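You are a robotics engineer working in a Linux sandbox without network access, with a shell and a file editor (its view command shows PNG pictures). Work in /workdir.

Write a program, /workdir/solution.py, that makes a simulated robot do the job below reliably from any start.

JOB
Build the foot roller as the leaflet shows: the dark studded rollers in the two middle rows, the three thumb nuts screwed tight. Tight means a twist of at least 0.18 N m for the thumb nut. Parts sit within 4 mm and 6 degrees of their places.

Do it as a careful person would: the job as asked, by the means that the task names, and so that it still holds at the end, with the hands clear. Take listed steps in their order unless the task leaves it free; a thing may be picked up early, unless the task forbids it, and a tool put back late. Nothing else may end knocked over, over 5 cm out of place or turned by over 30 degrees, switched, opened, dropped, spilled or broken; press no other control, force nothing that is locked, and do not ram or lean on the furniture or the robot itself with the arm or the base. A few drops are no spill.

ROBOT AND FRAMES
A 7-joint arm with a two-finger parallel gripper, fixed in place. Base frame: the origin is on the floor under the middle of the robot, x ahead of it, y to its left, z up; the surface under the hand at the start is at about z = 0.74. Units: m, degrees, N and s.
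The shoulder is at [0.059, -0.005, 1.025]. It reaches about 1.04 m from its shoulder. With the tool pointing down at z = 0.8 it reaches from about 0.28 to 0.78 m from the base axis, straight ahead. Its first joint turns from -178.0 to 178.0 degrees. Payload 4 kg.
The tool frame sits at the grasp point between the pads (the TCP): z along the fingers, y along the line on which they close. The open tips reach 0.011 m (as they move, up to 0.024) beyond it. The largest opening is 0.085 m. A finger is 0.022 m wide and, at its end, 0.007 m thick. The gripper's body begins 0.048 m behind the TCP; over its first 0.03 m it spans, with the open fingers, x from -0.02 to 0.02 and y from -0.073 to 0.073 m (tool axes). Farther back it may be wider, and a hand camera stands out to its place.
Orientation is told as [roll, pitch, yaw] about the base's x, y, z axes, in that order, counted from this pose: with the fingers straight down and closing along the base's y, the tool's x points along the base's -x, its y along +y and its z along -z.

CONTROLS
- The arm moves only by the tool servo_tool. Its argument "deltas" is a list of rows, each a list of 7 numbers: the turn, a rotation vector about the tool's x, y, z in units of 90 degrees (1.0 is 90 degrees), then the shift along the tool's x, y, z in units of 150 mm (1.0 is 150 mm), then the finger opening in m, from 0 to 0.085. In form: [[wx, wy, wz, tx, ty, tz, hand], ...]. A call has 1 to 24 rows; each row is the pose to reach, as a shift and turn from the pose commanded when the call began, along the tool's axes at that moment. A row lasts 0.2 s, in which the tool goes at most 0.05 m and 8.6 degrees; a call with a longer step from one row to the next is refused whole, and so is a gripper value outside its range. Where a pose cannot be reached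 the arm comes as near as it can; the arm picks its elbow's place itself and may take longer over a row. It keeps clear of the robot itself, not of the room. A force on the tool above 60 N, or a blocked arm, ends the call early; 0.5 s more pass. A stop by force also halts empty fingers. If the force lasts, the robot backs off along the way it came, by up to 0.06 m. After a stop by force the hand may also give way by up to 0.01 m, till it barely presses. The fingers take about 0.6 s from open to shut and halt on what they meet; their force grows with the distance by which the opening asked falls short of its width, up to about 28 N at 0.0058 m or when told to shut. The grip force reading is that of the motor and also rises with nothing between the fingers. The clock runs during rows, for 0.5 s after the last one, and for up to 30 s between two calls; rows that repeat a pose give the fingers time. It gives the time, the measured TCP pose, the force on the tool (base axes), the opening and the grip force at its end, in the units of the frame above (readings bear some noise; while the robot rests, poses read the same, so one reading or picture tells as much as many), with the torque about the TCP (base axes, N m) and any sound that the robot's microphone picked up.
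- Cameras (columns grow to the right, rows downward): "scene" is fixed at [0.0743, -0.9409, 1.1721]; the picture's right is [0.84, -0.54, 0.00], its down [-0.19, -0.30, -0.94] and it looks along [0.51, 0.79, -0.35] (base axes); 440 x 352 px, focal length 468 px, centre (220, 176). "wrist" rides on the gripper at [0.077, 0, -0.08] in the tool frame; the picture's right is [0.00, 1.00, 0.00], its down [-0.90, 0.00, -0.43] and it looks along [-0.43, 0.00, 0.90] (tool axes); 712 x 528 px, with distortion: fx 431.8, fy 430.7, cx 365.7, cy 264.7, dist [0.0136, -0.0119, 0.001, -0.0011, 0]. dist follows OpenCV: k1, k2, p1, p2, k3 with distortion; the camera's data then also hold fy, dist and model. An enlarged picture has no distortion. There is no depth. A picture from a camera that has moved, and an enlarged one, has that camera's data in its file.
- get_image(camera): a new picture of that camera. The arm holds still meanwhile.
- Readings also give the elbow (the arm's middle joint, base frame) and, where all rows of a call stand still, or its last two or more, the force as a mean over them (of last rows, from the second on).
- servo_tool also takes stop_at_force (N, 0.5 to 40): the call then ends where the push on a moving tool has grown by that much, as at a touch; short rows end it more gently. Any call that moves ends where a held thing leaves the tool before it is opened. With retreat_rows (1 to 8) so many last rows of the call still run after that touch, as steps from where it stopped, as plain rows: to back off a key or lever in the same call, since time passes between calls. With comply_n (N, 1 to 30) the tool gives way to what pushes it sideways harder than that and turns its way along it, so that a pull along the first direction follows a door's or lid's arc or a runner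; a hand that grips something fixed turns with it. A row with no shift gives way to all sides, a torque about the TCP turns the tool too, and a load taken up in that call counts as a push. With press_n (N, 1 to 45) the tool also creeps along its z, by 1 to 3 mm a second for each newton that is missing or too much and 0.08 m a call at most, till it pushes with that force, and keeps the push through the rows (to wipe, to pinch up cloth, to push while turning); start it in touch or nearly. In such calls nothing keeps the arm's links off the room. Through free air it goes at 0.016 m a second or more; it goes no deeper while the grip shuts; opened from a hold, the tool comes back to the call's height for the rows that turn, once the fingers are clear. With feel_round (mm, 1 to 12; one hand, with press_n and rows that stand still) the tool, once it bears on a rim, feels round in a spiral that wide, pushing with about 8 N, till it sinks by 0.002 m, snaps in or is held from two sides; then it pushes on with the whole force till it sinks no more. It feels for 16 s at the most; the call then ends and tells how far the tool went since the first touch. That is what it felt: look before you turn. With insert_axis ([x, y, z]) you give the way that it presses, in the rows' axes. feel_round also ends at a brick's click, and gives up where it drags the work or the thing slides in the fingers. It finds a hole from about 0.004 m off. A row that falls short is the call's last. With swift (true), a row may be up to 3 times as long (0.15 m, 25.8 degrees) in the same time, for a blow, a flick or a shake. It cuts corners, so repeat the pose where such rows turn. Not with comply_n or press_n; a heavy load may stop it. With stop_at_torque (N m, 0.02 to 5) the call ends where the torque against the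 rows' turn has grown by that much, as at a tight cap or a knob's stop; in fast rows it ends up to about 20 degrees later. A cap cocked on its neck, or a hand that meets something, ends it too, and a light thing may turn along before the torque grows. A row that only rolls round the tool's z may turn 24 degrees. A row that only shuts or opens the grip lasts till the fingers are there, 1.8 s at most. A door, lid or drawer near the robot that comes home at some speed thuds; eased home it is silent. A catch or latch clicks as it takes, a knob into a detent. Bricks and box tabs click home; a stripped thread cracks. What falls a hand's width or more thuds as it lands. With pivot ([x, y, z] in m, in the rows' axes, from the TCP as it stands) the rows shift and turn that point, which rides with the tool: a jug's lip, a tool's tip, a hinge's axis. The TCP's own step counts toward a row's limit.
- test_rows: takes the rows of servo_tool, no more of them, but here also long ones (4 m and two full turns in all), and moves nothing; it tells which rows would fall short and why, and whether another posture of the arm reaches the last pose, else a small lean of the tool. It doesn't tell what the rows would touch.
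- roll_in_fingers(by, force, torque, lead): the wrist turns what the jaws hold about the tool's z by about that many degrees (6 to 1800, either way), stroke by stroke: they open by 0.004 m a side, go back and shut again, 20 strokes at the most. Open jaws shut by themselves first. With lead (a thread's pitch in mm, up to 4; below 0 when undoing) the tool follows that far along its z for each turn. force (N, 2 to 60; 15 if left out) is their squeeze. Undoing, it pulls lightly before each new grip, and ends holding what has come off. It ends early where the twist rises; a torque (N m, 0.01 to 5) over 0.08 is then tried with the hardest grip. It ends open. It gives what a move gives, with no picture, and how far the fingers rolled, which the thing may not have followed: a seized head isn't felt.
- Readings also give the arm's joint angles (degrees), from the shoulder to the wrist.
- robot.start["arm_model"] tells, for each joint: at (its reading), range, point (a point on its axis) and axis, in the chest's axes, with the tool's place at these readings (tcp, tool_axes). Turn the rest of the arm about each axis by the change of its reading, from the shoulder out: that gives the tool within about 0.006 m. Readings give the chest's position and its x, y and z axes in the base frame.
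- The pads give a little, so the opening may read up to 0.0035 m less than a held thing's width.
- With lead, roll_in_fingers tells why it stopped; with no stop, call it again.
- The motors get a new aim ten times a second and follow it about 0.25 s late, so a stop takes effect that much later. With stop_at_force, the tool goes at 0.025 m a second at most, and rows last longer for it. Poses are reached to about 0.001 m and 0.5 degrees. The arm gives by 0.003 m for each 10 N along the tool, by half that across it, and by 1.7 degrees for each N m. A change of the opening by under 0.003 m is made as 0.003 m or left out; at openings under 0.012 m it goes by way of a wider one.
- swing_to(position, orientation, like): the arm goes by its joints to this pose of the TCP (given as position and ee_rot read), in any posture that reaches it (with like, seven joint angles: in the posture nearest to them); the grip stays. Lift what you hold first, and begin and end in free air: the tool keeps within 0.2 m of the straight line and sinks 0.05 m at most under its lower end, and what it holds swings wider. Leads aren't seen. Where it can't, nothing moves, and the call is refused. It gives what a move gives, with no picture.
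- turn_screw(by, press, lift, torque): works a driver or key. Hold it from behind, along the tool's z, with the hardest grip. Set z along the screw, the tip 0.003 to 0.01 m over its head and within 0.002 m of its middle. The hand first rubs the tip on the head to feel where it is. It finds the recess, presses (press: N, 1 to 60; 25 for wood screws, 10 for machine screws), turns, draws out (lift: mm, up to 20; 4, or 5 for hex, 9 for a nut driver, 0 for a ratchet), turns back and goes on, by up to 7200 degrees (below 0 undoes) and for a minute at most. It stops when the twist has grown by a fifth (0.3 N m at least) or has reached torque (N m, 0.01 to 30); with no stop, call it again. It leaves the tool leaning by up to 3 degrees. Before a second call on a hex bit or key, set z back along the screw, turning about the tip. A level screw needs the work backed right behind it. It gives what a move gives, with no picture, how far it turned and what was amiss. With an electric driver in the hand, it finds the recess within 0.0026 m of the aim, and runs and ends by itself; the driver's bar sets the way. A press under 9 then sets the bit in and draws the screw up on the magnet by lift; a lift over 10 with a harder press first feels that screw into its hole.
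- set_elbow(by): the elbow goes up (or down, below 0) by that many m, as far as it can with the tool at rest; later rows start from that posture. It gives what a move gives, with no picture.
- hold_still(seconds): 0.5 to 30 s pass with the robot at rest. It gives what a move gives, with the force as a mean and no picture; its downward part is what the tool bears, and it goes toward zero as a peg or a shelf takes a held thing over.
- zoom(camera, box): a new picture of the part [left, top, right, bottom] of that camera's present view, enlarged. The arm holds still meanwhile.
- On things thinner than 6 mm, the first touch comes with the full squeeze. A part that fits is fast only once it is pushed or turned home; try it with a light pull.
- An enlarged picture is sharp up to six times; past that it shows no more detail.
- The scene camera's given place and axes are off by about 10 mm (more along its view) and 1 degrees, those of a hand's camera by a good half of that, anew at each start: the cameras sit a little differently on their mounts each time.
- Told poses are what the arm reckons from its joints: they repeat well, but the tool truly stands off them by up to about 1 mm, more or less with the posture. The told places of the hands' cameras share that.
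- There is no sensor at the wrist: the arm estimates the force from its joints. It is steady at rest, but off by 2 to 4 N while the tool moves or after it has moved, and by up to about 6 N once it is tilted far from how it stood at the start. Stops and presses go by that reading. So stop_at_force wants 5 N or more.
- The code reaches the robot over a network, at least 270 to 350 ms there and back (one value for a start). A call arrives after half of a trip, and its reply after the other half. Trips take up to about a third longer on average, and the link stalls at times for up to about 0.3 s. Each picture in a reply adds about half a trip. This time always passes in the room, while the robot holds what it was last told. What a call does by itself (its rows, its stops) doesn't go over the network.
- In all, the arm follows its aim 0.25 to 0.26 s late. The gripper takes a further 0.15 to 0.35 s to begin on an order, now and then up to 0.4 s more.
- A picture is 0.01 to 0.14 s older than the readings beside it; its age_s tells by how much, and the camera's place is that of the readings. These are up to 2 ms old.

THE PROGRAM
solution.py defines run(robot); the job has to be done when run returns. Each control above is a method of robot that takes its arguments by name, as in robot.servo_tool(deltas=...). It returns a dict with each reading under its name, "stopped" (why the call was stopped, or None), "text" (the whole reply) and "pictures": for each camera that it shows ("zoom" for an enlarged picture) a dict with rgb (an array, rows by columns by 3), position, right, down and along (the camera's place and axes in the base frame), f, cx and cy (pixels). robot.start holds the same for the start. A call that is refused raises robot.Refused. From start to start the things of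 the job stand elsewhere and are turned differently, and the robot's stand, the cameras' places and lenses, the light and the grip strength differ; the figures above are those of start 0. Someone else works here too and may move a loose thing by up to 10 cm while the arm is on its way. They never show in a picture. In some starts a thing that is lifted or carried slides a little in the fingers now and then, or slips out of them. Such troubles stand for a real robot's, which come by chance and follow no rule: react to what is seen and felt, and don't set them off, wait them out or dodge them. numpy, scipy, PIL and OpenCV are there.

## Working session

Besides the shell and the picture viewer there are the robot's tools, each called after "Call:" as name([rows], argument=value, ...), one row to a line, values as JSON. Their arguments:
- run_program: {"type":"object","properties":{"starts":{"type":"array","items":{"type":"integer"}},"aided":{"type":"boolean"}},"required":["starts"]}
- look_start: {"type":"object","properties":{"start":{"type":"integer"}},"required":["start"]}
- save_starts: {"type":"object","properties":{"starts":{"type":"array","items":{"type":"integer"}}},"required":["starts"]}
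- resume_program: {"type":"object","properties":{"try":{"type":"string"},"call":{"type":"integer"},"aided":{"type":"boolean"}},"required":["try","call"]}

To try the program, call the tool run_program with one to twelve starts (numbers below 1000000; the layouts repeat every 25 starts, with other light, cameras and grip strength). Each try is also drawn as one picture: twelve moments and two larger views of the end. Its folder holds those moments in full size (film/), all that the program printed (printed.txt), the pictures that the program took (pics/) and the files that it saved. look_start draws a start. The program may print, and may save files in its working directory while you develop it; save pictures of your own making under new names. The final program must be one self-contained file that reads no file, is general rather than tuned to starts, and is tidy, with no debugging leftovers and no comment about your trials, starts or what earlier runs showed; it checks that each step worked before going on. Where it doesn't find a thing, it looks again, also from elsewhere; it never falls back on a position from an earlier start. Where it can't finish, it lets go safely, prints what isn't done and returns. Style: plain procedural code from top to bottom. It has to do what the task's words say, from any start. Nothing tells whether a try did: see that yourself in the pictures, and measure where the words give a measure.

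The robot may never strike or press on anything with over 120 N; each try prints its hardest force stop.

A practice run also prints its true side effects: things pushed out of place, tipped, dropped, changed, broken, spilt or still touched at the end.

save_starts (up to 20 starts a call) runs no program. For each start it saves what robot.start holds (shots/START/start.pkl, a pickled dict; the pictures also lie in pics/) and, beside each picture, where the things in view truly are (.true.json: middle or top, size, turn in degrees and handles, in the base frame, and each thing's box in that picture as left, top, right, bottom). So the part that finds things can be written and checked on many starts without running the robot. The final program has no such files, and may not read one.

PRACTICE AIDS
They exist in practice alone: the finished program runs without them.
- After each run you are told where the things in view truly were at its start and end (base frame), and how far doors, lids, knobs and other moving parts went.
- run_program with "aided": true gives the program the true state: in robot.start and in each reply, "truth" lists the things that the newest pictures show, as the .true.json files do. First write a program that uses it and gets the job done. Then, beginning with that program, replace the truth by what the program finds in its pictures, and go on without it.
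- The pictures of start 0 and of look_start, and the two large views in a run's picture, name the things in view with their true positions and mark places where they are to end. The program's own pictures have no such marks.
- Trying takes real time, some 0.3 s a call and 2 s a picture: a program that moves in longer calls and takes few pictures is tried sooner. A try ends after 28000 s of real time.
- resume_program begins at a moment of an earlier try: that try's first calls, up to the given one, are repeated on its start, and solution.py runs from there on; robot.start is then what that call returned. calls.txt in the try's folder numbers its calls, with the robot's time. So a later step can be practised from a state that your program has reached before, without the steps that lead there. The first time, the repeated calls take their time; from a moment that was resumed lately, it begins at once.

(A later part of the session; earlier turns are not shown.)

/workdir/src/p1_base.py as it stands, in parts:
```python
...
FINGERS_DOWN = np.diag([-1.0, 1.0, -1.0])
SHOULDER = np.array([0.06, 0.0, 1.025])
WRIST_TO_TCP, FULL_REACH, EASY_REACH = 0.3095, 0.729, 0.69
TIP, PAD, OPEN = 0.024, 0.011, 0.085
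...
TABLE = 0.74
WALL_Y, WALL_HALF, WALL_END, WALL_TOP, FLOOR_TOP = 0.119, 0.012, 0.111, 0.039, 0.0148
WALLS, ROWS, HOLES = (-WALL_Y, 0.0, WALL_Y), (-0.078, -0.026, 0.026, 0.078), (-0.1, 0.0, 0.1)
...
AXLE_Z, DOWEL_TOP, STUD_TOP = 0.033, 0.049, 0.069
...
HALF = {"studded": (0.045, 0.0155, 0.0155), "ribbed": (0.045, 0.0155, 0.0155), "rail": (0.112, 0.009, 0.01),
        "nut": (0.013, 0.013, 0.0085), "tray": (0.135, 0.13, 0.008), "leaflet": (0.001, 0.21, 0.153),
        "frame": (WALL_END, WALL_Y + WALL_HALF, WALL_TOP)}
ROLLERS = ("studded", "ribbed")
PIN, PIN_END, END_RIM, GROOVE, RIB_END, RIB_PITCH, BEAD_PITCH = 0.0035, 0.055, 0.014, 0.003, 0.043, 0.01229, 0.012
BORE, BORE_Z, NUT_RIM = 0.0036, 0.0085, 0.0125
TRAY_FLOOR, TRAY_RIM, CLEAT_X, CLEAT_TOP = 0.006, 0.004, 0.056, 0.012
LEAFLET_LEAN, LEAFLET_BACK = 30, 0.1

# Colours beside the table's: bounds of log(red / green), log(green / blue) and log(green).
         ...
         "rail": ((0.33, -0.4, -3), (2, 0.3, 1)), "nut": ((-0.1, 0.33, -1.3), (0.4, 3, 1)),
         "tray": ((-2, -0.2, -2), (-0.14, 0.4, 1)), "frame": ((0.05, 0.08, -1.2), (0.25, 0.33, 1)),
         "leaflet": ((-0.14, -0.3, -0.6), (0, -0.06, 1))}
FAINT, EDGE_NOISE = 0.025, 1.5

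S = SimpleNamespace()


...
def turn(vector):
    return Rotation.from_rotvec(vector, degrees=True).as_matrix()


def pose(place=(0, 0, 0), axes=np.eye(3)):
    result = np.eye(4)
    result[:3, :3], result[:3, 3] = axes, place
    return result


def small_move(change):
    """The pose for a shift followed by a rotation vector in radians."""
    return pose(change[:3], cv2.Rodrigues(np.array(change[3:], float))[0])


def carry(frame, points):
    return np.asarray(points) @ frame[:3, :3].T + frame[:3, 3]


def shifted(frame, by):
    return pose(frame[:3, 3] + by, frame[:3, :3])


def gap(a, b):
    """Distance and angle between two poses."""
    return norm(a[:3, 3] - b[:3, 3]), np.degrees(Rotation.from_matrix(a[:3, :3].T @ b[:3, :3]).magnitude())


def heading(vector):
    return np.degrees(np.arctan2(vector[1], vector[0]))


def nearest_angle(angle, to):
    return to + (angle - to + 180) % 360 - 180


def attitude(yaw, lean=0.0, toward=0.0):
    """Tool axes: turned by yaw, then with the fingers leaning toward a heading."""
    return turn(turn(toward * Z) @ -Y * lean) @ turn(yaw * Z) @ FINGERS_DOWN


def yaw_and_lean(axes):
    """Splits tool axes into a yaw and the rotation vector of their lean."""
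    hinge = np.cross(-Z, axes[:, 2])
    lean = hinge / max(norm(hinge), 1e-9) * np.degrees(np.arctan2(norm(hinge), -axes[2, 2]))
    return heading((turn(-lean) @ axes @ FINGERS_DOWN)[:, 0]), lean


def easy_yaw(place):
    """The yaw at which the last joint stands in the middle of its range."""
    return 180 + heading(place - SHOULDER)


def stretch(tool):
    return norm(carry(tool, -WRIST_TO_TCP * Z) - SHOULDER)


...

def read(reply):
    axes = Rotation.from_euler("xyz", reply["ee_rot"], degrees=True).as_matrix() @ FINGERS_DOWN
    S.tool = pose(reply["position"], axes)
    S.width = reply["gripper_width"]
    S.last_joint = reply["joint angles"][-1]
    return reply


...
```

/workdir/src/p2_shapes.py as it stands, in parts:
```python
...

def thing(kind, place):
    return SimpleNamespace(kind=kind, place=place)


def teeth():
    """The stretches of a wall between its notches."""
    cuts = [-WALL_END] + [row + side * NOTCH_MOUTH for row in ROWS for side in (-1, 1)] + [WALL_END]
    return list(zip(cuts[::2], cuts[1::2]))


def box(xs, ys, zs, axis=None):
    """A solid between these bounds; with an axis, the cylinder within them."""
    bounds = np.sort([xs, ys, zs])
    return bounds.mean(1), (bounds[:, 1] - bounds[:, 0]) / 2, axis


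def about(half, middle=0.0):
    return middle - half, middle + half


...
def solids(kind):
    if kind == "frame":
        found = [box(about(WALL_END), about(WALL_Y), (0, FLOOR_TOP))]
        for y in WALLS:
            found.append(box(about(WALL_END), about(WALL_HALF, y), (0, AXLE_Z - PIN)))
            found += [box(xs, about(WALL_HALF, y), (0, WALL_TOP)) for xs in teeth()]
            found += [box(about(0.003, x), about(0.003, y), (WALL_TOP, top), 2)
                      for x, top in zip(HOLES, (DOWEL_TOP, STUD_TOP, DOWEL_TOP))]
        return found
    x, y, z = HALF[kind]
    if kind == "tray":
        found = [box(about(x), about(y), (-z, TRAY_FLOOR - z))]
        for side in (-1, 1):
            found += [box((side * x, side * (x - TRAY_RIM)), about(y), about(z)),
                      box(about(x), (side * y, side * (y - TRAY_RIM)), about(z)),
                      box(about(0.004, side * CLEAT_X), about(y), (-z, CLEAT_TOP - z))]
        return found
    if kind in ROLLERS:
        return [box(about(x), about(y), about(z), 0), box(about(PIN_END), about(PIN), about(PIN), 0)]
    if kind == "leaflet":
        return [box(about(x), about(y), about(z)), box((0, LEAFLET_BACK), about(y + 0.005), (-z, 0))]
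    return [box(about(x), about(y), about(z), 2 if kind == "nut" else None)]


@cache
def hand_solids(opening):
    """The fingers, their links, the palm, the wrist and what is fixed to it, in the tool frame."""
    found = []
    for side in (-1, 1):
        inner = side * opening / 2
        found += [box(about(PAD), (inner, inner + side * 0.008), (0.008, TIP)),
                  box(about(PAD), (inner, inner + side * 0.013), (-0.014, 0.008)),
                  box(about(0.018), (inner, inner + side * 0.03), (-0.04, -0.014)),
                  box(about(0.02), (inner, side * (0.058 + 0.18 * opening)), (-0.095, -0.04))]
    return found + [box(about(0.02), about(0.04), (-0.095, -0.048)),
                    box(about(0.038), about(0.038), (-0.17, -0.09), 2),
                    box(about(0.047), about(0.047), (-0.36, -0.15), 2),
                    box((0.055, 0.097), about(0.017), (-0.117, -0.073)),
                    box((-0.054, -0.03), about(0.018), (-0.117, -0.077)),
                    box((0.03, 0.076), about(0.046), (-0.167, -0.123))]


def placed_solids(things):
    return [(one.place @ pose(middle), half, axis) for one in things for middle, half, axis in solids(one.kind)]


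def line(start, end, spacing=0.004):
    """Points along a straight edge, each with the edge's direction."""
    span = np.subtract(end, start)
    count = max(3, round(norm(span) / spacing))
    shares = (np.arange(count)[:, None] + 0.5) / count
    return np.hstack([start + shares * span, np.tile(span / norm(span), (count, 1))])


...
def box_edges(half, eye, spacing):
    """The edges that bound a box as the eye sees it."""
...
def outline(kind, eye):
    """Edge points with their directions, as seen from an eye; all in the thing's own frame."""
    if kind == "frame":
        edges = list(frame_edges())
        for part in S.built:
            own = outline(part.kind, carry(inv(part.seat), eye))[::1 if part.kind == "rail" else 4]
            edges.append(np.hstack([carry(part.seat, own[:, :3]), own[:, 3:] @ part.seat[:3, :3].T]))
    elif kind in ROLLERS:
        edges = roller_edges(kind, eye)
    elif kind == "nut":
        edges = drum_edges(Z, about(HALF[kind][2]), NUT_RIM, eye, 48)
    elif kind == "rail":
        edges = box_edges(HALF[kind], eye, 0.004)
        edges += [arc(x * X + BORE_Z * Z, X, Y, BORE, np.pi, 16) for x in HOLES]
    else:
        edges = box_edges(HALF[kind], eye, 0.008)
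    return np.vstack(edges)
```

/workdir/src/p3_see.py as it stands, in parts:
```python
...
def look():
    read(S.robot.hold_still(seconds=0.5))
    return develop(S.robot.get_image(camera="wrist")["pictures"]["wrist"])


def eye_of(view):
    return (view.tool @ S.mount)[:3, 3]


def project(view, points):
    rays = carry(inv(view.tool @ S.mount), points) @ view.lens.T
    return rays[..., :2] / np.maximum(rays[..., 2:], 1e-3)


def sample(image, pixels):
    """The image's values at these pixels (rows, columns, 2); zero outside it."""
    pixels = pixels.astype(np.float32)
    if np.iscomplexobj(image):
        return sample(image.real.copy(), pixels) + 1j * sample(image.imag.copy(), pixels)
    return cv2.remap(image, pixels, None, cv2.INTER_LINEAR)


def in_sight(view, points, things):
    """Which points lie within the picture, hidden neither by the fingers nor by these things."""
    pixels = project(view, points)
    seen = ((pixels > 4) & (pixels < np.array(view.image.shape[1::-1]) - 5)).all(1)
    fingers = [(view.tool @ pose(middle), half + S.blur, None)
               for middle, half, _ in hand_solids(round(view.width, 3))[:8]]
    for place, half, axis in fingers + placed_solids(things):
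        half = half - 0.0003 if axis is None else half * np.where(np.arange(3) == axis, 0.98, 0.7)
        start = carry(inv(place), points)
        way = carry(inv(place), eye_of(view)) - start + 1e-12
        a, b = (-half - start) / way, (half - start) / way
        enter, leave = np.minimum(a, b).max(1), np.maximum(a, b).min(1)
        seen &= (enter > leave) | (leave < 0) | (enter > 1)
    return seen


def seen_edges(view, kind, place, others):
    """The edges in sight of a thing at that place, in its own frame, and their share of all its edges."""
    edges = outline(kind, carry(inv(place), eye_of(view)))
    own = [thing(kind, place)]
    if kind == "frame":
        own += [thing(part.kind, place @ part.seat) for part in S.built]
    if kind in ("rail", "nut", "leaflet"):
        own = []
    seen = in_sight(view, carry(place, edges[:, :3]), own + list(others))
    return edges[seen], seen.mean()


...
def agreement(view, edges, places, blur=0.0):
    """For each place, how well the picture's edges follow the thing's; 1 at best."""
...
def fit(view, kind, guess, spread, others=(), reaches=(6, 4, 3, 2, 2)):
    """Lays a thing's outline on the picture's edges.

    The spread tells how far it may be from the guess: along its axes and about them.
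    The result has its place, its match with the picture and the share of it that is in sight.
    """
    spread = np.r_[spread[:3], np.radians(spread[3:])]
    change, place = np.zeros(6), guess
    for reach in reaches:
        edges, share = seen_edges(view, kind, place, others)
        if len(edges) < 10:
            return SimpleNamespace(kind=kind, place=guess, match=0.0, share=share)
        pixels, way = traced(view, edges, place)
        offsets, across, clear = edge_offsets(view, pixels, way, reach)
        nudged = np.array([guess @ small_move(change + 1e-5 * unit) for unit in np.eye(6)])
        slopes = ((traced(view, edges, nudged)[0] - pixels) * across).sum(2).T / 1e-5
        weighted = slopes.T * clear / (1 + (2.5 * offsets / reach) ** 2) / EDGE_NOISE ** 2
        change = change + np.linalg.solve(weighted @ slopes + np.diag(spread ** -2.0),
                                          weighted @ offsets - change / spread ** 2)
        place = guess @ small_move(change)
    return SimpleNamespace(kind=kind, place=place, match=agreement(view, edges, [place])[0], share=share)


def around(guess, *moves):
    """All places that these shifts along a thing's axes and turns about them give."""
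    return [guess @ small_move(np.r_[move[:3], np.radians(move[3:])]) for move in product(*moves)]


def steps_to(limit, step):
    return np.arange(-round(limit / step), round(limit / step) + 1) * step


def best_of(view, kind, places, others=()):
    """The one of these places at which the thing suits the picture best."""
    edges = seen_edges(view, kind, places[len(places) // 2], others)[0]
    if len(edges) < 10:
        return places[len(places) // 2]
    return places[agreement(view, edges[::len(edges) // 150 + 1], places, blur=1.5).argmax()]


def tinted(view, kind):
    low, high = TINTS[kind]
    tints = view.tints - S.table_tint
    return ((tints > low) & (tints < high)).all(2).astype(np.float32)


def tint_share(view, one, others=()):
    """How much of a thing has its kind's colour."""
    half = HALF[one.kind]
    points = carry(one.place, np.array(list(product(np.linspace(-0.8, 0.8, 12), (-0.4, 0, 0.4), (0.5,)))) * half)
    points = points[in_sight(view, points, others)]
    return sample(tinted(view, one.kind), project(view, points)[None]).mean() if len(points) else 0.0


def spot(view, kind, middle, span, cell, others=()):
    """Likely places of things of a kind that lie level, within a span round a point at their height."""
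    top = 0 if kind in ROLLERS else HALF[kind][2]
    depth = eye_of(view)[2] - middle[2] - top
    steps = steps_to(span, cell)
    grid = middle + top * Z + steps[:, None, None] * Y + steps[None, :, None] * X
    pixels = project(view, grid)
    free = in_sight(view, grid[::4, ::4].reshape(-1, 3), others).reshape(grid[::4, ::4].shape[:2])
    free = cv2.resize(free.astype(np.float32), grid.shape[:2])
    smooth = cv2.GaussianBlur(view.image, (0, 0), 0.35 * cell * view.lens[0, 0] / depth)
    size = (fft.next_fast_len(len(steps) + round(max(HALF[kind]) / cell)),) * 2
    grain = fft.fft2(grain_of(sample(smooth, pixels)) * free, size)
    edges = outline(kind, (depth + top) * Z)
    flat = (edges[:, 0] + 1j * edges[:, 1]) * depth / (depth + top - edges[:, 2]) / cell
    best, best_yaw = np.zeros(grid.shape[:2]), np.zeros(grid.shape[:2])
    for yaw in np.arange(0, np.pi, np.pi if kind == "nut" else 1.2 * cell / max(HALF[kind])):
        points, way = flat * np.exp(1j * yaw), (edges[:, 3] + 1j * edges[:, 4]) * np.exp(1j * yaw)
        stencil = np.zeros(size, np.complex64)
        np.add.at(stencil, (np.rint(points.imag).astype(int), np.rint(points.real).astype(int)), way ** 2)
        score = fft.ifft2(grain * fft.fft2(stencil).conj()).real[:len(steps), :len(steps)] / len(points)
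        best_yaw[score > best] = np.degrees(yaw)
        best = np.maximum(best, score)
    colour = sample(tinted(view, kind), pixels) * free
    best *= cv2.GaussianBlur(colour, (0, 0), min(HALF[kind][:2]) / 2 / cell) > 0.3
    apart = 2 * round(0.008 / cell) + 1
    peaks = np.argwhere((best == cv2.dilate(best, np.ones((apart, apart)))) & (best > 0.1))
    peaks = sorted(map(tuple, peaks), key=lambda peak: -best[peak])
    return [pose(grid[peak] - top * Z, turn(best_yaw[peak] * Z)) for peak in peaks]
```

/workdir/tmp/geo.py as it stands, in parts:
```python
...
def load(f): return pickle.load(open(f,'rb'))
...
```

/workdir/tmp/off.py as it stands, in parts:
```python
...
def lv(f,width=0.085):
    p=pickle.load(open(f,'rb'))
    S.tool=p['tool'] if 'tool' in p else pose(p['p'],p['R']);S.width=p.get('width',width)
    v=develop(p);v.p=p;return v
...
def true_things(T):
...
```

View /workdir/tmp/a.png

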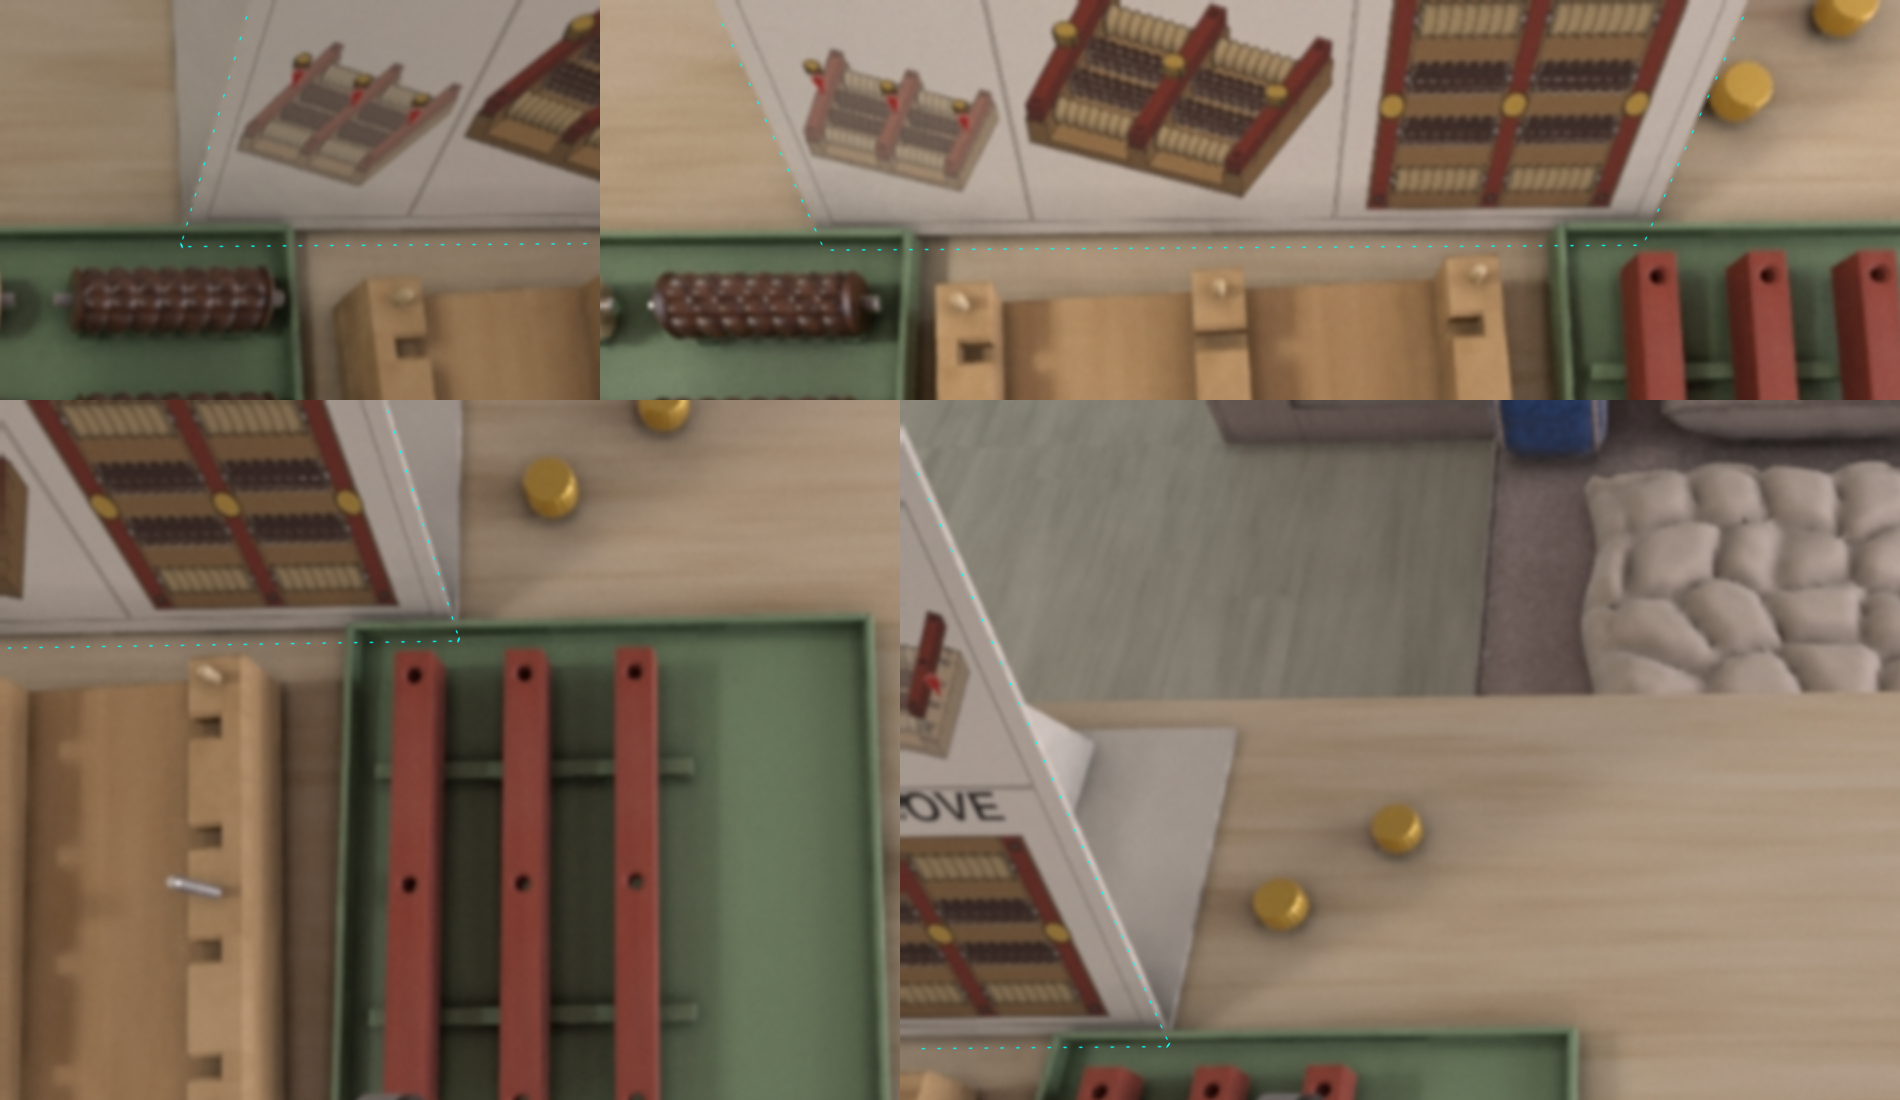

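```bash
cd /workdir && python - <<'E'
s=open('src/p1_base.py').read()
s=s.replace('''        "nut": (0.013, 0.013, 0.0085), "tray": (0.135, 0.13, 0.008), "leaflet": (0.001, 0.21, 0.153),
        "frame": (WALL_END, WALL_Y + WALL_HALF, WALL_TOP)}''','''        "nut": (0.013, 0.013, 0.0085), "frame": (WALL_END, WALL_Y + WALL_HALF, WALL_TOP)}''')
s=s.replace('''TRAY_FLOOR, TRAY_RIM, CLEAT_X, CLEAT_TOP = 0.006, 0.004, 0.056, 0.012
LEAFLET_LEAN, LEAFLET_BACK = 30, 0.1
''','''TRAY_FLOOR, TRAY_CLEATS, TRAY_TOP, TRAY_RIM = 0.006, 0.012, 0.016, 0.005
FOOT_X, FOOT_Y, BOARD_Z, BOARD_LENGTH, BOARD_LEAN = 0.0965, 0.21, 0.0085, 0.296, 30
NUT_TRAVEL, NUT_LEAD, NUT_TORQUE = 0.0055, 1.0, 0.27
''')
s=s.replace('0.0036, 0.0085, 0.0125','0.0036, 0.0085, 0.0121')
s=s.replace('''"tray": ((-2, -0.2, -2), (-0.14, 0.4, 1)), "frame": ((0.05, 0.08, -1.2), (0.25, 0.33, 1)),
         "leaflet": ((-0.14, -0.3, -0.6), (0, -0.06, 1))}''','''"tray": ((-2, -0.02, -2), (-0.13, 0.4, 1)), "frame": ((0.05, 0.08, -1.2), (0.25, 0.33, 1))}''')
a=s.index('def read(reply)')
s=s[:a]+'''def read(reply, turned=0.0):
    """Notes the readings. The yaw is counted on past a full turn, as the wrist is wound."""
    axes = Rotation.from_euler("xyz", reply["ee_rot"], degrees=True).as_matrix() @ FINGERS_DOWN
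    S.tool = pose(reply["position"], axes)
    S.yaw = nearest_angle(yaw_and_lean(axes)[0], S.yaw + turned)
    S.width = reply["gripper_width"]
    S.joints = np.array(reply["joint angles"])
    return reply


def line_to(start, goal, yaw, step):
    """Poses on the straight way to the goal, turning within the last joint's range, and the yaw at the end."""
    lean = yaw_and_lean(start[:3, :3])[1]
    end_yaw, end_lean = yaw_and_lean(goal[:3, :3])
    end_yaw = nearest_angle(end_yaw, yaw if gap(start, goal)[1] < 20 else easy_yaw(goal[:3, 3]))
    count = int(np.ceil(0.01 + max(gap(start, goal)[0] / step, (abs(end_yaw - yaw) + norm(end_lean - lean)) / 7)))
    shares = np.arange(1, count + 1) / count
    if count > 2:
        shares = np.r_[0.4, np.arange(1, count), count - 0.4, count] / count
    return [pose(start[:3, 3] + s * (goal[:3, 3] - start[:3, 3]),
                 turn(lean + s * (end_lean - lean)) @ attitude(yaw + s * (end_yaw - yaw))) for s in shares], end_yaw


def move(goal, step=0.04, touch=None):
    """Goes straight to the goal, or till a touch of that force. Tells whether nothing stopped it."""
    way = line_to(S.tool, goal, S.yaw, step)[0] + [goal]
    limit = {"stop_at_force": touch} if touch else {}
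    aim = S.tool
    for first in range(0, len(way), 22):
        rows = []
        for row in way[first:first + 22]:
            delta = inv(aim) @ row
            rotation = Rotation.from_matrix(delta[:3, :3]).as_rotvec(degrees=True)
            rows.append(np.r_[rotation / 90, delta[:3, 3] / 0.15, S.opening].tolist())
        if read(S.robot.servo_tool(deltas=rows, **limit))["stopped"]:
            return False
        aim = row
    return True


def align(goal):
    """Goes to the goal and takes out what error is left."""
    for _ in range(4):
        distance, angle = gap(S.tool, goal)
        if distance < 0.0004 and angle < 0.2:
            break
        if not move(goal, step=0.025):
            return False
    return gap(S.tool, goal)[0] < 0.002


def set_fingers(opening):
    if opening != S.opening:
        S.opening = float(opening)
        read(S.robot.servo_tool(deltas=[[0, 0, 0, 0, 0, 0, S.opening]]))


def swing(goal):
    """Goes to a goal high over the table with the elbow up and the wrist unwound."""
    like = [-heading(goal[:3, 3] - SHOULDER), 25, 0, 80, 0, 45, 0]
    orientation = Rotation.from_matrix(goal[:3, :3] @ FINGERS_DOWN).as_euler("xyz", degrees=True)
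    S.yaw = easy_yaw(goal[:3, 3])
    read(S.robot.swing_to(position=goal[:3, 3].tolist(), orientation=orientation.tolist(), like=like))
'''
open('src/p1_base.py','w').write(s)

s=open('src/p2_shapes.py').read()
a=s.index('def thing(');b=s.index('def teeth')
s=s[:a]+'''def thing(kind, place):
    return SimpleNamespace(kind=kind, place=place, solids=solids(kind))


'''+s[b:]
s=s.replace('''    return bounds.mean(1), (bounds[:, 1] - bounds[:, 0]) / 2, axis''','''    return pose(bounds.mean(1)), (bounds[:, 1] - bounds[:, 0]) / 2, axis''')
a=s.index('    x, y, z = HALF[kind]\n    if kind == "tray"');b=s.index('@cache\ndef hand_solids')
s=s[:a]+'''    if kind == "leaflet":
        board = pose([-FOOT_X, 0, BOARD_Z], turn(BOARD_LEAN * Y)) @ pose([0.002, 0, BOARD_LENGTH / 2])
        return [(board, np.array([0.002, FOOT_Y, BOARD_LENGTH / 2]), None),
                box(about(FOOT_X), about(FOOT_Y), (0, 0.002)), box((0, FOOT_X), about(FOOT_Y - 0.03), (0, 0.15))]
    x, y, z = HALF[kind]
    if kind in ROLLERS:
        return [box(about(x), about(y), about(z), 0), box(about(PIN_END), about(PIN), about(PIN), 0)]
    return [box(about(x), about(y), about(z), 2 if kind == "nut" else None)]


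def tray(place, x, y):
    """A tray of these half sizes; its floor counts as filled up to the cleats on it."""
    found = [box(about(x), about(y), (0, TRAY_CLEATS))]
    for side in (-1, 1):
        found += [box((side * x, side * (x - TRAY_RIM)), about(y), (0, TRAY_TOP)),
                  box(about(x), (side * y, side * (y - TRAY_RIM)), (0, TRAY_TOP))]
    return SimpleNamespace(kind="tray", place=place, solids=found, half=np.array([x, y]))


'''+s[b:]
s=s.replace('''    return [(one.place @ pose(middle), half, axis) for one in things for middle, half, axis in solids(one.kind)]''','''    return [(one.place @ place, half, axis) for one in things for place, half, axis in one.solids]''')
s=s.replace('''    else:
        edges = box_edges(HALF[kind], eye, 0.008)
''','''    else:
        slope = BOARD_LENGTH * turn(BOARD_LEAN * Y) @ Z
        edges = [line([-FOOT_X, -FOOT_Y, 0.002], [-FOOT_X, FOOT_Y, 0.002], 0.008)]
        for y in about(FOOT_Y):
            corner = np.array([-FOOT_X, y, BOARD_Z])
            edges += [line([-FOOT_X, y, 0.002], [FOOT_X, y, 0.002]), line(corner, corner + slope)]
''')
open('src/p2_shapes.py','w').write(s)

s=open('src/p3_see.py').read()
s=s.replace('''(view.tool @ pose(middle), half + S.blur, None)
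               for middle, half, _ in''','''(view.tool @ place, half + S.doubt, None)
               for place, half, _ in''')
s=s.replace('''    own = [thing(kind, place)]
    if kind == "frame":
        own += [thing(part.kind, place @ part.seat) for part in S.built]
    if kind in ("rail", "nut", "leaflet"):
        own = []
''','''    own = [] if kind in ("rail", "nut") else [thing(kind, place)]
    if kind == "frame":
        own += [thing(part.kind, place @ part.seat) for part in S.built]
''')
s=s.replace('''            return SimpleNamespace(kind=kind, place=guess, match=0.0, share=share)''','''            return SimpleNamespace(**vars(thing(kind, guess)), match=0.0, share=share)''')
s=s.replace('''    return SimpleNamespace(kind=kind, place=place, match=agreement(view, edges, [place])[0], share=share)''','''    return SimpleNamespace(**vars(thing(kind, place)), match=agreement(view, edges, [place])[0], share=share)''')
a=s.index('def spot(');b=s.index('    smooth = cv2')
s=s[:a]+'''def level_grid(view, middle, span, cell, others):
    """A level grid round a point: its places, their pixels and which of them are in sight."""
    steps = steps_to(span, cell)
    grid = middle + steps[:, None, None] * Y + steps[None, :, None] * X
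    free = in_sight(view, grid[::4, ::4].reshape(-1, 3), others).reshape(grid[::4, ::4].shape[:2])
    return grid, project(view, grid), cv2.resize(free.astype(np.float32), grid.shape[:2])


def spot(view, kind, middle, span, cell, others=()):
    """Likely places of things of a kind that lie level, within a span round a point at their height."""
    top = 0 if kind in ROLLERS else HALF[kind][2]
    depth = eye_of(view)[2] - middle[2] - top
    grid, pixels, free = level_grid(view, middle + top * Z, span, cell, others)
'''+s[b:]
s=s.replace('len(steps)','len(grid)')
open('src/p3_see.py','w').write(s)
E
sed -i 's/S.blur/S.doubt/g' tmp/off.py tmp/t*.py
cat > src/p4_room.py <<'E'

# ---------------------------------------------------------------- keeping clear

def surroundings(without=None):
    built = [thing(part.kind, S.frame.place @ part.seat) for part in S.built]
    return [one for one in S.fixtures + [S.frame] + built + S.loose if one is not without]


def skin(solid, spacing):
    """Points on a solid's surface."""
    place, half, axis = solid
    points = np.array(list(product(*[np.linspace(-1, 1, int(2 * h / spacing) + 2) for h in half])))
    points = points[abs(points).max(1) == 1]
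    if axis is not None:
        across = np.arange(3) != axis
        points[:, across] *= (abs(points[:, across]).max(1) / (norm(points[:, across], axis=1) + 1e-9))[:, None]
    return carry(place, points * half)


@cache
def hand_skin(opening):
    """Points on the hand, each with the room it needs beyond what the fingertips do."""
    found = []
    for solid in hand_solids(opening):
        back = -solid[0][2, 3]
        spacing, margin = (0.004, 0) if back < 0.01 else (0.008, 0.004) if back < 0.13 else (0.016, 0.012)
        points = skin(solid, spacing)
        found.append(np.c_[points, np.full(len(points), margin)])
    return np.vstack(found)


def distances(points, placed):
    """How far each point is from the nearest of these solids, up to 0.05; negative inside one."""
    nearest = np.full(len(points), 0.05)
    low, high = points.min(0) - 0.05, points.max(0) + 0.05
    for place, half, axis in placed:
        extent = abs(place[:3, :3]) @ half
        if (place[:3, 3] + extent < low).any() or (place[:3, 3] - extent > high).any():
            continue
        local = (points - place[:3, 3]) @ place[:3, :3]
        outside = abs(local) - half
        if axis is not None:
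            outside = np.c_[outside[:, axis], norm(np.delete(local, axis, 1), axis=1) - half[1]]
        nearest = np.minimum(nearest, norm(outside.clip(0), axis=1) + outside.max(1).clip(None, 0))
    return nearest


def room(tools, points, placed):
    """The least room that these points, riding with the tool, have at any of these poses."""
    least = 1.0
    for tool in tools:
        moved = carry(tool, points[:, :3])
        least = min(least, (np.minimum(distances(moved, placed), moved[:, 2] - TABLE) - points[:, 3]).min())
    return least


def load_skin():
    """Points on the hand as it is now, and on what it holds."""
    points = hand_skin(round(S.width, 3))
    for solid in placed_solids([S.held] if S.held else []):
        points = np.vstack([points, np.pad(skin(solid, 0.005), ((0, 0), (0, 1)))])
    return points


def upward(tool):
    """The steepest way up that stays between the fingers."""
    way = Z - tool[:3, 1] * tool[2, 1]
    return way / norm(way)


def raised(tool, by):
    return shifted(tool, by * upward(tool))


def travel(goal):
    """Goes to the goal over the top of things and round the leaflet. Tells whether it got there."""
    points, placed = load_skin(), placed_solids(surroundings())
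    wanted = min(0.012, room([S.tool, goal], points, placed) - 0.0005)
    routes = [[goal]] if gap(S.tool, goal)[0] < 0.05 else []
    for rise, back in sorted(product((0, 0.04, 0.1, 0.2), (0, 0.05, 0.1, 0.2)), key=sum):
        corners = []
        for end in (S.tool, goal):
            over = shifted(end, max(0, CARRY_Z + rise - carry(end, points[:, :3])[:, 2].min()) * Z)
            corners.append([over, shifted(over, -back * end[:3, 2] * (1, 1, 0) - back * X / 2)][:1 + (back > 0)])
        routes.append(corners[0] + corners[1][::-1] + [goal])
    best_room, best_route = -1, None
    for route in routes:
        way, start, yaw = [], S.tool, S.yaw
        for corner in route:
            leg, yaw = line_to(start, corner, yaw, 0.015)
            way, start = way + leg, corner
        least = room(way, points, placed) - max(0, max(map(stretch, way)) - FULL_REACH)
        if least > best_room:
            best_room, best_route = least, route
        if least >= wanted:
            break
    if best_room < min(wanted, 0.002):
        return False
    return all(move(corner) for corner in best_route[:-1] if gap(S.tool, corner)[0] > 0.003) and move(goal)


def cheapest(choices, opening, without=None):
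    """Of (cost, tool pose, ...) choices, the best that the arm reaches and the open hand has room at."""
    points, placed = hand_skin(opening), placed_solids(surroundings(without))
    rated = []
    for cost, tool, *rest in choices:
        reach = stretch(tool)
        wound = abs(nearest_angle(yaw_and_lean(tool[:3, :3])[0] - easy_yaw(tool[:3, 3]), 0)) if reach < FULL_REACH else 180
        if reach < FULL_REACH - 0.005 and wound < 140:
            rated.append((cost + (wound / 130) ** 2 + 60 * max(0, reach - EASY_REACH), tool, *rest))
    best_cost, best = np.inf, None
    for cost, tool, *rest in sorted(rated, key=lambda choice: choice[0]):
        if cost >= best_cost:
            break
        least = room([tool], points, placed)
        if least > 0.001:
            least = min(least, room([raised(tool, 0.015), raised(tool, LOOK_UP)], points, placed))
        cost += 1000 * max(0, 0.004 - least)
        if least > 0.001 and cost < best_cost:
            best_cost, best = cost, (tool, *rest)
    return best


def level_like(place):
    """The same place and length direction, with z as far up as it goes."""
    x = place[:3, 0]
    y = np.cross(Z, x) / norm(np.cross(Z, x))
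    return pose(place[:3, 3], np.c_[x, y, np.cross(x, y)])


def turnings(kind):
    """The turns that leave a part as it was, each with a cost."""
    if kind == "nut":
        return [(0, turn(yaw * Z)) for yaw in range(0, 360, 10)]
    spins = steps_to(32, 8) if kind in ROLLERS else [0]
    return [(abs(spin) / 16, turn(yaw * Z) @ turn(spin * X)) for yaw in (0, 180) for spin in spins]


def plan_grasp(part):
    """The tool pose at which to take a part, or None."""
    grip = GRIPS[part.kind]
    body = level_like(part.place) if part.kind in ROLLERS else part.place
    choices = []
    for pitch, along, higher in product(grip.pitches, grip.alongs, (0, 0.0015, 0.003, 0.0045)):
        height = higher - grip.depth + PAD * (np.cos(np.radians(pitch)) + abs(np.sin(np.radians(pitch))))
        hold = pose([along, 0, height], attitude(180, pitch)) @ pose((PAD - TIP) * Z)
        cost = abs(pitch - grip.pitches[0]) / 20 + abs(along) / 0.02 + (higher / 0.0025) ** 2
        choices += [(cost + more, body @ pose(axes=axes) @ hold) for more, axes in turnings(part.kind)]
    best = cheapest(choices, grip.opening, part)
    return best and best[0]


def plan_seating(seat):
    """The tool pose that brings the held part into its seat, and the part's pose in the frame there; or None."""
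    choices = []
    for _, axes in turnings(S.held.kind):
        target = seat @ pose(axes=axes)
        tool = S.frame.place @ target @ inv(S.held.place)
        choices.append((np.degrees(np.arcsin(abs(tool[2, 1]))) / 16 + gap(tool, S.tool)[1] / 90, tool, target))
    return cheapest(choices, GRIPS[S.held.kind].opening)
E
cat > src/p5_find.py <<'E'

# ---------------------------------------------------------------- finding things

def view_middle(view, height):
    camera = view.tool @ S.mount
    return camera[:3, 3] + camera[:3, 2] * (height - camera[2, 3]) / camera[2, 2]


def on_table(place):
    """The level pose on the table nearest to a frame's, taking the half turn that points away from the robot."""
    return pose([*place[:2, 3], TABLE], turn(nearest_angle(2 * heading(place[:3, 0]), 0) / 2 * Z))


def rise():
    """Lifts the hand clear of everything and brings it to the middle of the table."""
    goal = pose([OVERVIEW[0][0], OVERVIEW[0][1], OVERVIEW_Z], attitude(180, OVERVIEW[0][2]))
    if S.frame and S.tool[2, 3] < OVERVIEW_Z - 0.01:
        travel(pose(goal[:3, 3], S.tool[:3, :3]))
    move(shifted(S.tool, max(0, OVERVIEW_Z - S.tool[2, 3]) * Z))
    swing(goal)


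def overview(aside=0.0):
    """Pictures of the whole table from above."""
    rise()
    set_fingers(OPEN)
    views = []
    for x, y, lean in OVERVIEW:
        move(pose([x - abs(aside) / 2, y + aside, OVERVIEW_Z], attitude(180, lean)))
        views.append(look())
    return views


def find_frame(views):
    """The view that shows the frame best and the frame as it shows there, or None."""
    found = []
    for view in views:
        for guess in spot(view, "frame", view_middle(view, TABLE), 0.33, 0.003)[:3]:
            seen = fit(view, "frame", on_table(guess), (0.01, 0.01, 0.01, 1, 1, 3), reaches=(8, 6, 4, 3, 2, 2))
            if seen.match > 0.4 and seen.share > 0.25:
                found.append((view, seen))
    return max(found, key=lambda pair: pair[1].match * pair[1].share ** 0.25, default=None)


def solve_mount(given, sightings):
    """Sets the camera's mount and the frame's place so that they agree with every sighting of the frame."""
    def frame_at(unknowns):
        return S.frame.place @ small_move([*unknowns[6:8], 0, 0, 0, unknowns[8]])

    def errors(unknowns):
        found = [unknowns[:3] / 0.008, unknowns[3:6] / 0.012]
        for tool, seen in sightings:
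            off = inv(frame_at(unknowns)) @ tool @ given @ small_move(unknowns[:6]) @ seen
            found += [off[:3, 3] / 0.0005, Rotation.from_matrix(off[:3, :3]).as_rotvec() / 0.003]
        return np.concatenate(found)

    result = least_squares(errors, np.zeros(9), x_scale=0.01, loss="soft_l1")
    S.mount, S.frame.place = given @ small_move(result.x[:6]), frame_at(result.x)
    return np.sqrt(np.mean(result.fun[6:] ** 2))


def calibrate(view, seen):
    """Finds how the camera truly sits on the hand by looking at the frame from several sides."""
    given = S.mount
    S.frame = thing("frame", on_table(seen.place))
    sightings = [(view.tool, inv(view.tool @ S.mount) @ seen.place)]
    misfit = solve_mount(given, sightings)
    for x, y, z, yaw, lean, toward in FRAME_VIEWS:
        move(shifted(pose([x, y, z], attitude(yaw, lean, toward)), S.frame.place[:3, 3]))
        view = look()
        places = around(S.frame.place, *[steps_to(0.016, 0.001)] * 2, steps_to(0.006, 0.006), [0], [0], [0])
        seen = fit(view, "frame", best_of(view, "frame", places), (0.005, 0.005, 0.005, 1, 1, 1))
        if seen.match > 0.5:
            sightings.append((view.tool, inv(view.tool @ S.mount) @ seen.place))
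            misfit = solve_mount(given, sightings)
    if len(sightings) < len(FRAME_VIEWS) or misfit > 2:
        S.mount, S.frame = given, None
        return False
    S.doubt = 0.001
    return True


def find_leaflet(views):
    """The leaflet, which stands behind the frame, or None."""
    behind = pose(S.frame.place[:3, 3] + (WALL_END + FOOT_X + 0.05) * X)
    places = around(behind, steps_to(0.05, 0.003), steps_to(0.075, 0.003), [0], [0], [0], steps_to(6, 1))
    views = sorted(views, key=lambda view: -seen_edges(view, "leaflet", behind, ())[1])[:3]
    guesses = [best_of(view, "leaflet", places) for view in views]
    for view in views:
        guesses += [fit(view, "leaflet", guess, (0.003, 0.003, 1e-4, 0.01, 0.01, 1)).place for guess in guesses[:3]]
    matches = [np.mean([agreement(view, seen_edges(view, "leaflet", guess, ())[0], [guess])[0] for view in views])
               for guess in guesses]
    return thing("leaflet", guesses[np.argmax(matches)]) if max(matches) > 0.2 else None


def find_trays(views):
    """The green trays, each measured in the picture taken most nearly from above it."""
    found, cell = [], 0.001
    for view in views:
        grid, pixels, free = level_grid(view, view_middle(view, TABLE + TRAY_TOP), 0.33, cell, ())
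        green = (sample(tinted(view, "tray"), pixels) * free > 0.5).astype(np.uint8)
        green = cv2.morphologyEx(green, cv2.MORPH_OPEN, np.ones((3, 3)))
        for contour in cv2.findContours(green, cv2.RETR_EXTERNAL, cv2.CHAIN_APPROX_SIMPLE)[0]:
            middle, size, yaw = cv2.minAreaRect(contour)
            if 0.24 < min(size) * cell and max(size) * cell < 0.32:
                place = pose([*grid[0, 0, :2] + np.array(middle) * cell, TABLE], turn(yaw * Z))
                found.append((norm((place[:3, 3] - eye_of(view))[:2]), tray(place, *(np.array(size) + 1) * cell / 2)))
    trays = []
    for _, one in sorted(found, key=lambda pair: pair[0]):
        if all(gap(one.place, other.place)[0] > 0.15 for other in trays):
            trays.append(one)
    return trays


def resting_heights(kind, point):
    """The heights at which the middle of such a part may lie there."""
    half = HALF[kind][2]
    for one in S.fixtures:
        if one.kind == "tray" and (abs(carry(inv(one.place), point)[:2]) < one.half).all():
            return [TABLE + half + (TRAY_CLEATS if kind == "rail" else TRAY_FLOOR)]
    if (abs(carry(inv(S.frame.place), point)[:2]) < HALF["frame"][:2]).all():
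        return [TABLE + half + top for top in np.arange(FLOOR_TOP, STUD_TOP, 0.009)]
    return [TABLE + half]


def locate(view, kind, guess):
    """Fits a loose part that shows at the guess, trying the heights at which it may rest."""
    eye, found = eye_of(view), []
    screens = [one for one in S.fixtures if one.kind == "leaflet"]
    heights = resting_heights(kind, guess[:3, 3])
    spread = (0.003, 0.003, 0.001, 0.5, 0.5, 3) if len(heights) == 1 else (0.003, 0.003, 0.004, 4, 4, 3)
    for height in heights:
        along_ray = (guess[:3, 3] - eye) * (height - guess[2, 3]) / (guess[2, 3] - eye[2])
        found.append(fit(view, kind, shifted(guess, along_ray), spread, screens))
    best = max(found, key=lambda one: one.match)
    colour = tint_share(view, best, screens)
    best.merit = best.match * colour * best.share ** 0.5 * (best.match > 0.3 and colour > 0.8 and best.share > 0.4)
    return best


def overlap(a, b):
    core = carry(a.place, steps_to(HALF[a.kind][0] - 0.005, 0.004)[:, None] * X)
    return distances(core, placed_solids([b])).min() < 0.003


def spot_parts(view, kind, middle, span, cell):
    screens = [one for one in S.fixtures if one.kind == "leaflet"]
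    found = [locate(view, kind, guess) for guess in spot(view, kind, middle, span, cell, screens)[:16]]
    return [one for one in found if one.merit > 0]


def find_parts(views):
    """All parts that are not built in yet."""
    found, parts = [], []
    for view, kind in product(views, GRIPS):
        if sum(part.kind == kind for part in S.built) < sum(step[0] == kind for step in STEPS):
            found += spot_parts(view, kind, view_middle(view, TABLE + TRAY_FLOOR + HALF[kind][2]), 0.36, 0.002)
    built = [thing(part.kind, S.frame.place @ part.seat) for part in S.built]
    for one in sorted(found, key=lambda one: -one.merit):
        taken = parts + [other for other in built if other.kind == one.kind]
        missing = sum(step[0] == one.kind for step in STEPS) - sum(other.kind == one.kind for other in taken)
        if missing and not any(overlap(one, other) for other in taken):
            parts.append(one)
    return parts


def survey(aside=0.0):
    """Looks over the table and notes where everything is. Tells whether the frame and the leaflet were found."""
    views = overview(aside)
    S.table_tint = np.median([view.tints[:300:4, ::4] for view in views[-3:]], (0, 1, 2))
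    sighting = find_frame(views)
    if S.frame is None and not (sighting and calibrate(*sighting)):
        return False
    if sighting and gap(on_table(sighting[1].place), S.frame.place)[0] > 0.025:
        S.frame.place = on_table(sighting[1].place)
    leaflet = next((one for one in S.fixtures if one.kind == "leaflet"), None) or find_leaflet(views)
    if leaflet is None:
        return False
    S.fixtures = [leaflet] + find_trays(views)
    S.loose = find_parts(views)
    return True
E
python - <<'E'
s=open('/workdir/src/p1_base.py').read()
s=s.replace('''S = SimpleNamespace()
''','''# How each part is taken: its width, the opening round it, how far below its middle the fingertips go,
# the leans of the hand along it (best first), the places along it, and the height over its seat to look from.
ROLLER_GRIP = SimpleNamespace(width=0.031, opening=0.042, depth=0.006, pitches=(0, 15, -15, 30, 45),
                              alongs=(0, -0.024, 0.024), hover=0.028)
GRIPS = {"studded": ROLLER_GRIP, "ribbed": ROLLER_GRIP,
         "rail": SimpleNamespace(width=0.018, opening=0.029, depth=0.005, pitches=(20, 10, 0, 30, 40, 50),
                                 alongs=(0, -0.026, 0.026, -0.052, 0.052), hover=0.04),
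         "nut": SimpleNamespace(width=0.0256, opening=0.037, depth=0.004, pitches=range(0, 70, 5),
                                alongs=(0,), hover=0.024)}
LOOK_UP, CARRY_Z = 0.03, TABLE + 0.1

# The leaflet's steps: each part with its seat in the frame.
STEPS = ([(kind, (x, y, AXLE_Z), 90) for kind, rows in (("studded", ROWS[1:3]), ("ribbed", ROWS[::3]))
          for y in (WALL_Y / 2, -WALL_Y / 2) for x in rows]
         + [("rail", (0, y, WALL_TOP + HALF["rail"][2]), 0) for y in WALLS[::-1]]
         + [("nut", (0, y, WALL_TOP + 2 * HALF["rail"][2] + HALF["nut"][2]), 0) for y in WALLS[::-1]])

# Where to look from: over the table (x, y, lean), and round the frame (x, y, z, yaw, lean, lean's heading).
OVERVIEW_Z = 1.05
OVERVIEW = [(0.56, -0.1, 32), (0.56, -0.45, 32), (0.66, -0.55, 50), (0.56, 0.25, 32),
            (0.36, 0.25, 25), (0.36, -0.1, 25), (0.36, -0.45, 25)]
FRAME_VIEWS = [(0, 0, 0.19, 180, 0, 0), (0, -0.03, 0.16, 90, 25, -90), (0, 0, 0.16, 180, 25, 0),
               (0, 0.03, 0.16, 270, 25, 90)]

S = SimpleNamespace()
''')
open('/workdir/src/p1_base.py','w').write(s)
E
cat > tmp/t3.py <<'E'
exec(open('/workdir/tmp/off.py').read())
M=pickle.load(open('tmp/mounts.pkl','rb'))
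for st in (3,5,6,9,20,22):
    S.mount,frame,S.table_tint=M[st];S.doubt=0.001;S.frame=thing('frame',frame)
    V=[lv(f'runs/009_start{st}/v{k:03d}.pkl') for k in range(1,8)]
    import json
    TT=true_things(json.load(open(f'shots/{st}/pics/000_scene.true.json'))['things'])
    for v in V:
        for t in true_things(v.p['truth']):
            if not any(t.kind==u.kind and gap(t.place,u.place)[0]<.005 for u in TT):TT.append(t)
    t0=time.time();L=find_leaflet(V);t1=time.time();T=find_trays(V);S.fixtures=[L]+T;t2=time.time();P=find_parts(V)
    print(st,'times',np.array([t1-t0,t2-t1,time.time()-t2]),'leaf',L.place[:2,3]*1000,round(heading(L.place[:3,0]),1),[t.place[:2,3]*1000 for t in TT if t.kind=='leaflet'],'trays',[(t.place[:2,3]*1000,t.half*2000,round(heading(t.place[:3,0]))) for t in T])
    for k in GRIPS:
        print('  ',k,*[np.r_[p.merit,min(((p.place[:3,3]-t.place[:3,3])*1000 for t in TT if t.kind==k),key=norm)].round(1) for p in P if p.kind==k])
E
python tmp/t3.py
```

```text
3 times [ 3.06  0.38 13.77] leaf [ 879.18 -100.29] 0.2 [array([ 878., -100.])] trays [(array([ 644.19, -389.63]), array([262., 271.]), 90), (array([645.1 , 188.66]), array([262., 271.]), 90)]
   studded [ 0.6  0.8 -0.2 -0.4] [ 0.6 -1.5  1.1 -0.6] [ 0.5 -0.6  1.6 -0.8] [ 0.5  0.9 -1.2 -0.4]
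   ribbed [ 0.7  0.3 -0.7  0.1] [ 0.7 -0.  -0.3  0.2] [ 0.6  0.4 -1.3 -0. ] [ 0.5  0.7 -0.5 -0.1]
   rail [ 0.8 -0.9  0.6  0.3] [ 0.8 -0.5 -0.6  0.2] [ 0.8  0.3 -1.8  0.4]
   nut [ 0.7 -0.5 -0.7  0.5] [ 0.6  0.1 -2.   0.5] [ 0.6 -0.2  2.1  0.4]
5 times [ 3.1   0.41 14.81] leaf [ 879.19 -101.24] 0.0 [array([ 877., -100.])] trays [(array([644.01, 189.91]), array([260., 269.]), 90), (array([ 644.76, -390.43]), array([260., 270.]), 90)]
   studded [ 0.6 -0.3 -0.2 -0.7] [ 0.5 -0.7  0.2 -0.5] [ 0.5  0.7  1.  -0.9] [ 0.5 -1.3 -0.5 -0.6]
   ribbed [ 0.7 -0.5 -0.2 -0.1] [ 0.7 -0.5  0.2 -0. ] [ 0.6 -0.8  0.  -0.1] [ 0.6 -1.  -0.5 -0.2]
   rail [ 0.8 -0.1  0.  -0.5] [ 0.8 -0.9 -0.4 -0.8] [ 0.8 -0.9 -0.2 -0.4]
   nut [ 0.7 -0.8  1.5  0.3] [0.7 0.1 0.  0.5] [0.6 0.1 0.5 0.4]
6 times [ 3.31  0.33 13.85] leaf [ 880.72 -153.22] -0.1 [array([ 877., -150.])] trays [(array([ 644.23, -442.24]), array([271., 261.]), 0), (array([645.65, 139.1 ]), array([261.12, 271.28]), 90)]
   studded [ 0.6  1.3 -0.4 -0.3] [ 0.6  0.8 -0.7 -0.4] [ 0.5  1.8  0.  -0.8] [ 0.5  1.2  1.2 -0.7]
   ribbed [ 0.6  0.9 -0.6  0.1] [ 0.6  0.6 -0.1  0. ] [ 0.5  0.3 -0.9 -0.1] [ 0.5  1.2 -0.9 -0.1]
   rail [ 0.9 -0.7 -2.2  0.1] [ 0.8 -0.5 -1.7  0.1] [ 0.7 -1.2 -2.1 -0.2]
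   nut [ 0.8 -1.3 -0.8 -0.7] [ 0.7 -0.7 -0.9  0.6] [ 0.6  0.8 -1.   0.5]
9 times [ 3.3   0.38 15.65] leaf [ 879.96 -100.16] 0.2 [array([ 877., -100.])] trays [(array([ 644.58, -390.16]), array([261., 270.]), 90), (array([645.09, 189.52]), array([262., 271.]), 90)]
   studded [ 0.6  0.8  0.1 -0.5] [ 0.6  0.1  0.3 -0.4] [ 0.6 -0.5  1.5 -0.6] [ 0.5  0.3  1.9 -0.9]
   ribbed [ 0.7  0.1 -0.   0.1] [ 0.7  0.5 -0.2  0.1] [ 0.6  0.5 -0.6 -0.1] [ 0.6  0.6  0.2 -0.1]
   rail [ 0.8 -0.2  0.2  0.2] [ 0.8  1.  -1.5 -0. ] [ 0.8  1.  -1.2 -0. ]
   nut [ 0.8  0.1 -0.9  0.7] [ 0.6  0.5 -0.1  0.5] [0.6 0.9 0.9 0.4]
20 times [ 2.73  0.42 13.42] leaf [890.02  -2.05] 0.0 [] trays [(array([654.89, 287.49]), array([261., 270.]), 90), (array([ 654.29, -292.77]), array([262., 271.]), 90)]
   studded [ 0.6  0.1  0.4 -0.6] [ 0.6  0.4  0.4 -0.4] [ 0.5 -0.5  0.4 -0.4] [ 0.4  0.3  0.5 -0.6]
   ribbed [ 0.7  0.1 -0.1 -0. ] [ 0.6  0.1  0.2 -0. ] [ 0.5 -0.7  0.1 -0.2] [ 0.5 -0.3  0.  -0.2]
   rail [ 0.8 -0.2  0.   0. ] [ 0.8 -0.4  0.5 -0.1] [ 0.8 -0.3 -0.2 -0.1]
   nut [ 0.7 -0.5  0.1  0.5] [ 0.7 -0.1 -0.4  0.2] [ 0.7 -1.4  0.4  0.5]
22 times [ 3.1   0.36 15.04] leaf [ 879.24 -101.19] 0.4 [array([ 877., -100.])] trays [(array([644.16, 189.19]), array([261., 270.]), 90), (array([ 644.82, -389.76]), array([261., 270.]), 90)]
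   studded [ 0.6 -0.6 -0.7 -0.5] [ 0.6 -0.8  2.4 -0.6] [ 0.5 -0.9 -0.7 -0.4] [ 0.5  0.1  2.2 -0.8]
   ribbed [ 0.7 -0.9 -0.4  0.1] [ 0.7 -0.8 -0.7  0. ] [ 0.6 -1.  -0.8 -0.1] [ 0.6 -1.  -0.7 -0.2]
   rail [ 0.8 -0.4  0.2 -0.1] [ 0.8 -0.8 -0.2 -0.5] [ 0.8 -0.8  0.  -0.2]
   nut [ 0.7 -0.7  0.5  0.4] [ 0.6 -2.3  1.3  0.5] [ 0.5 -0.   0.7  0.4]
```

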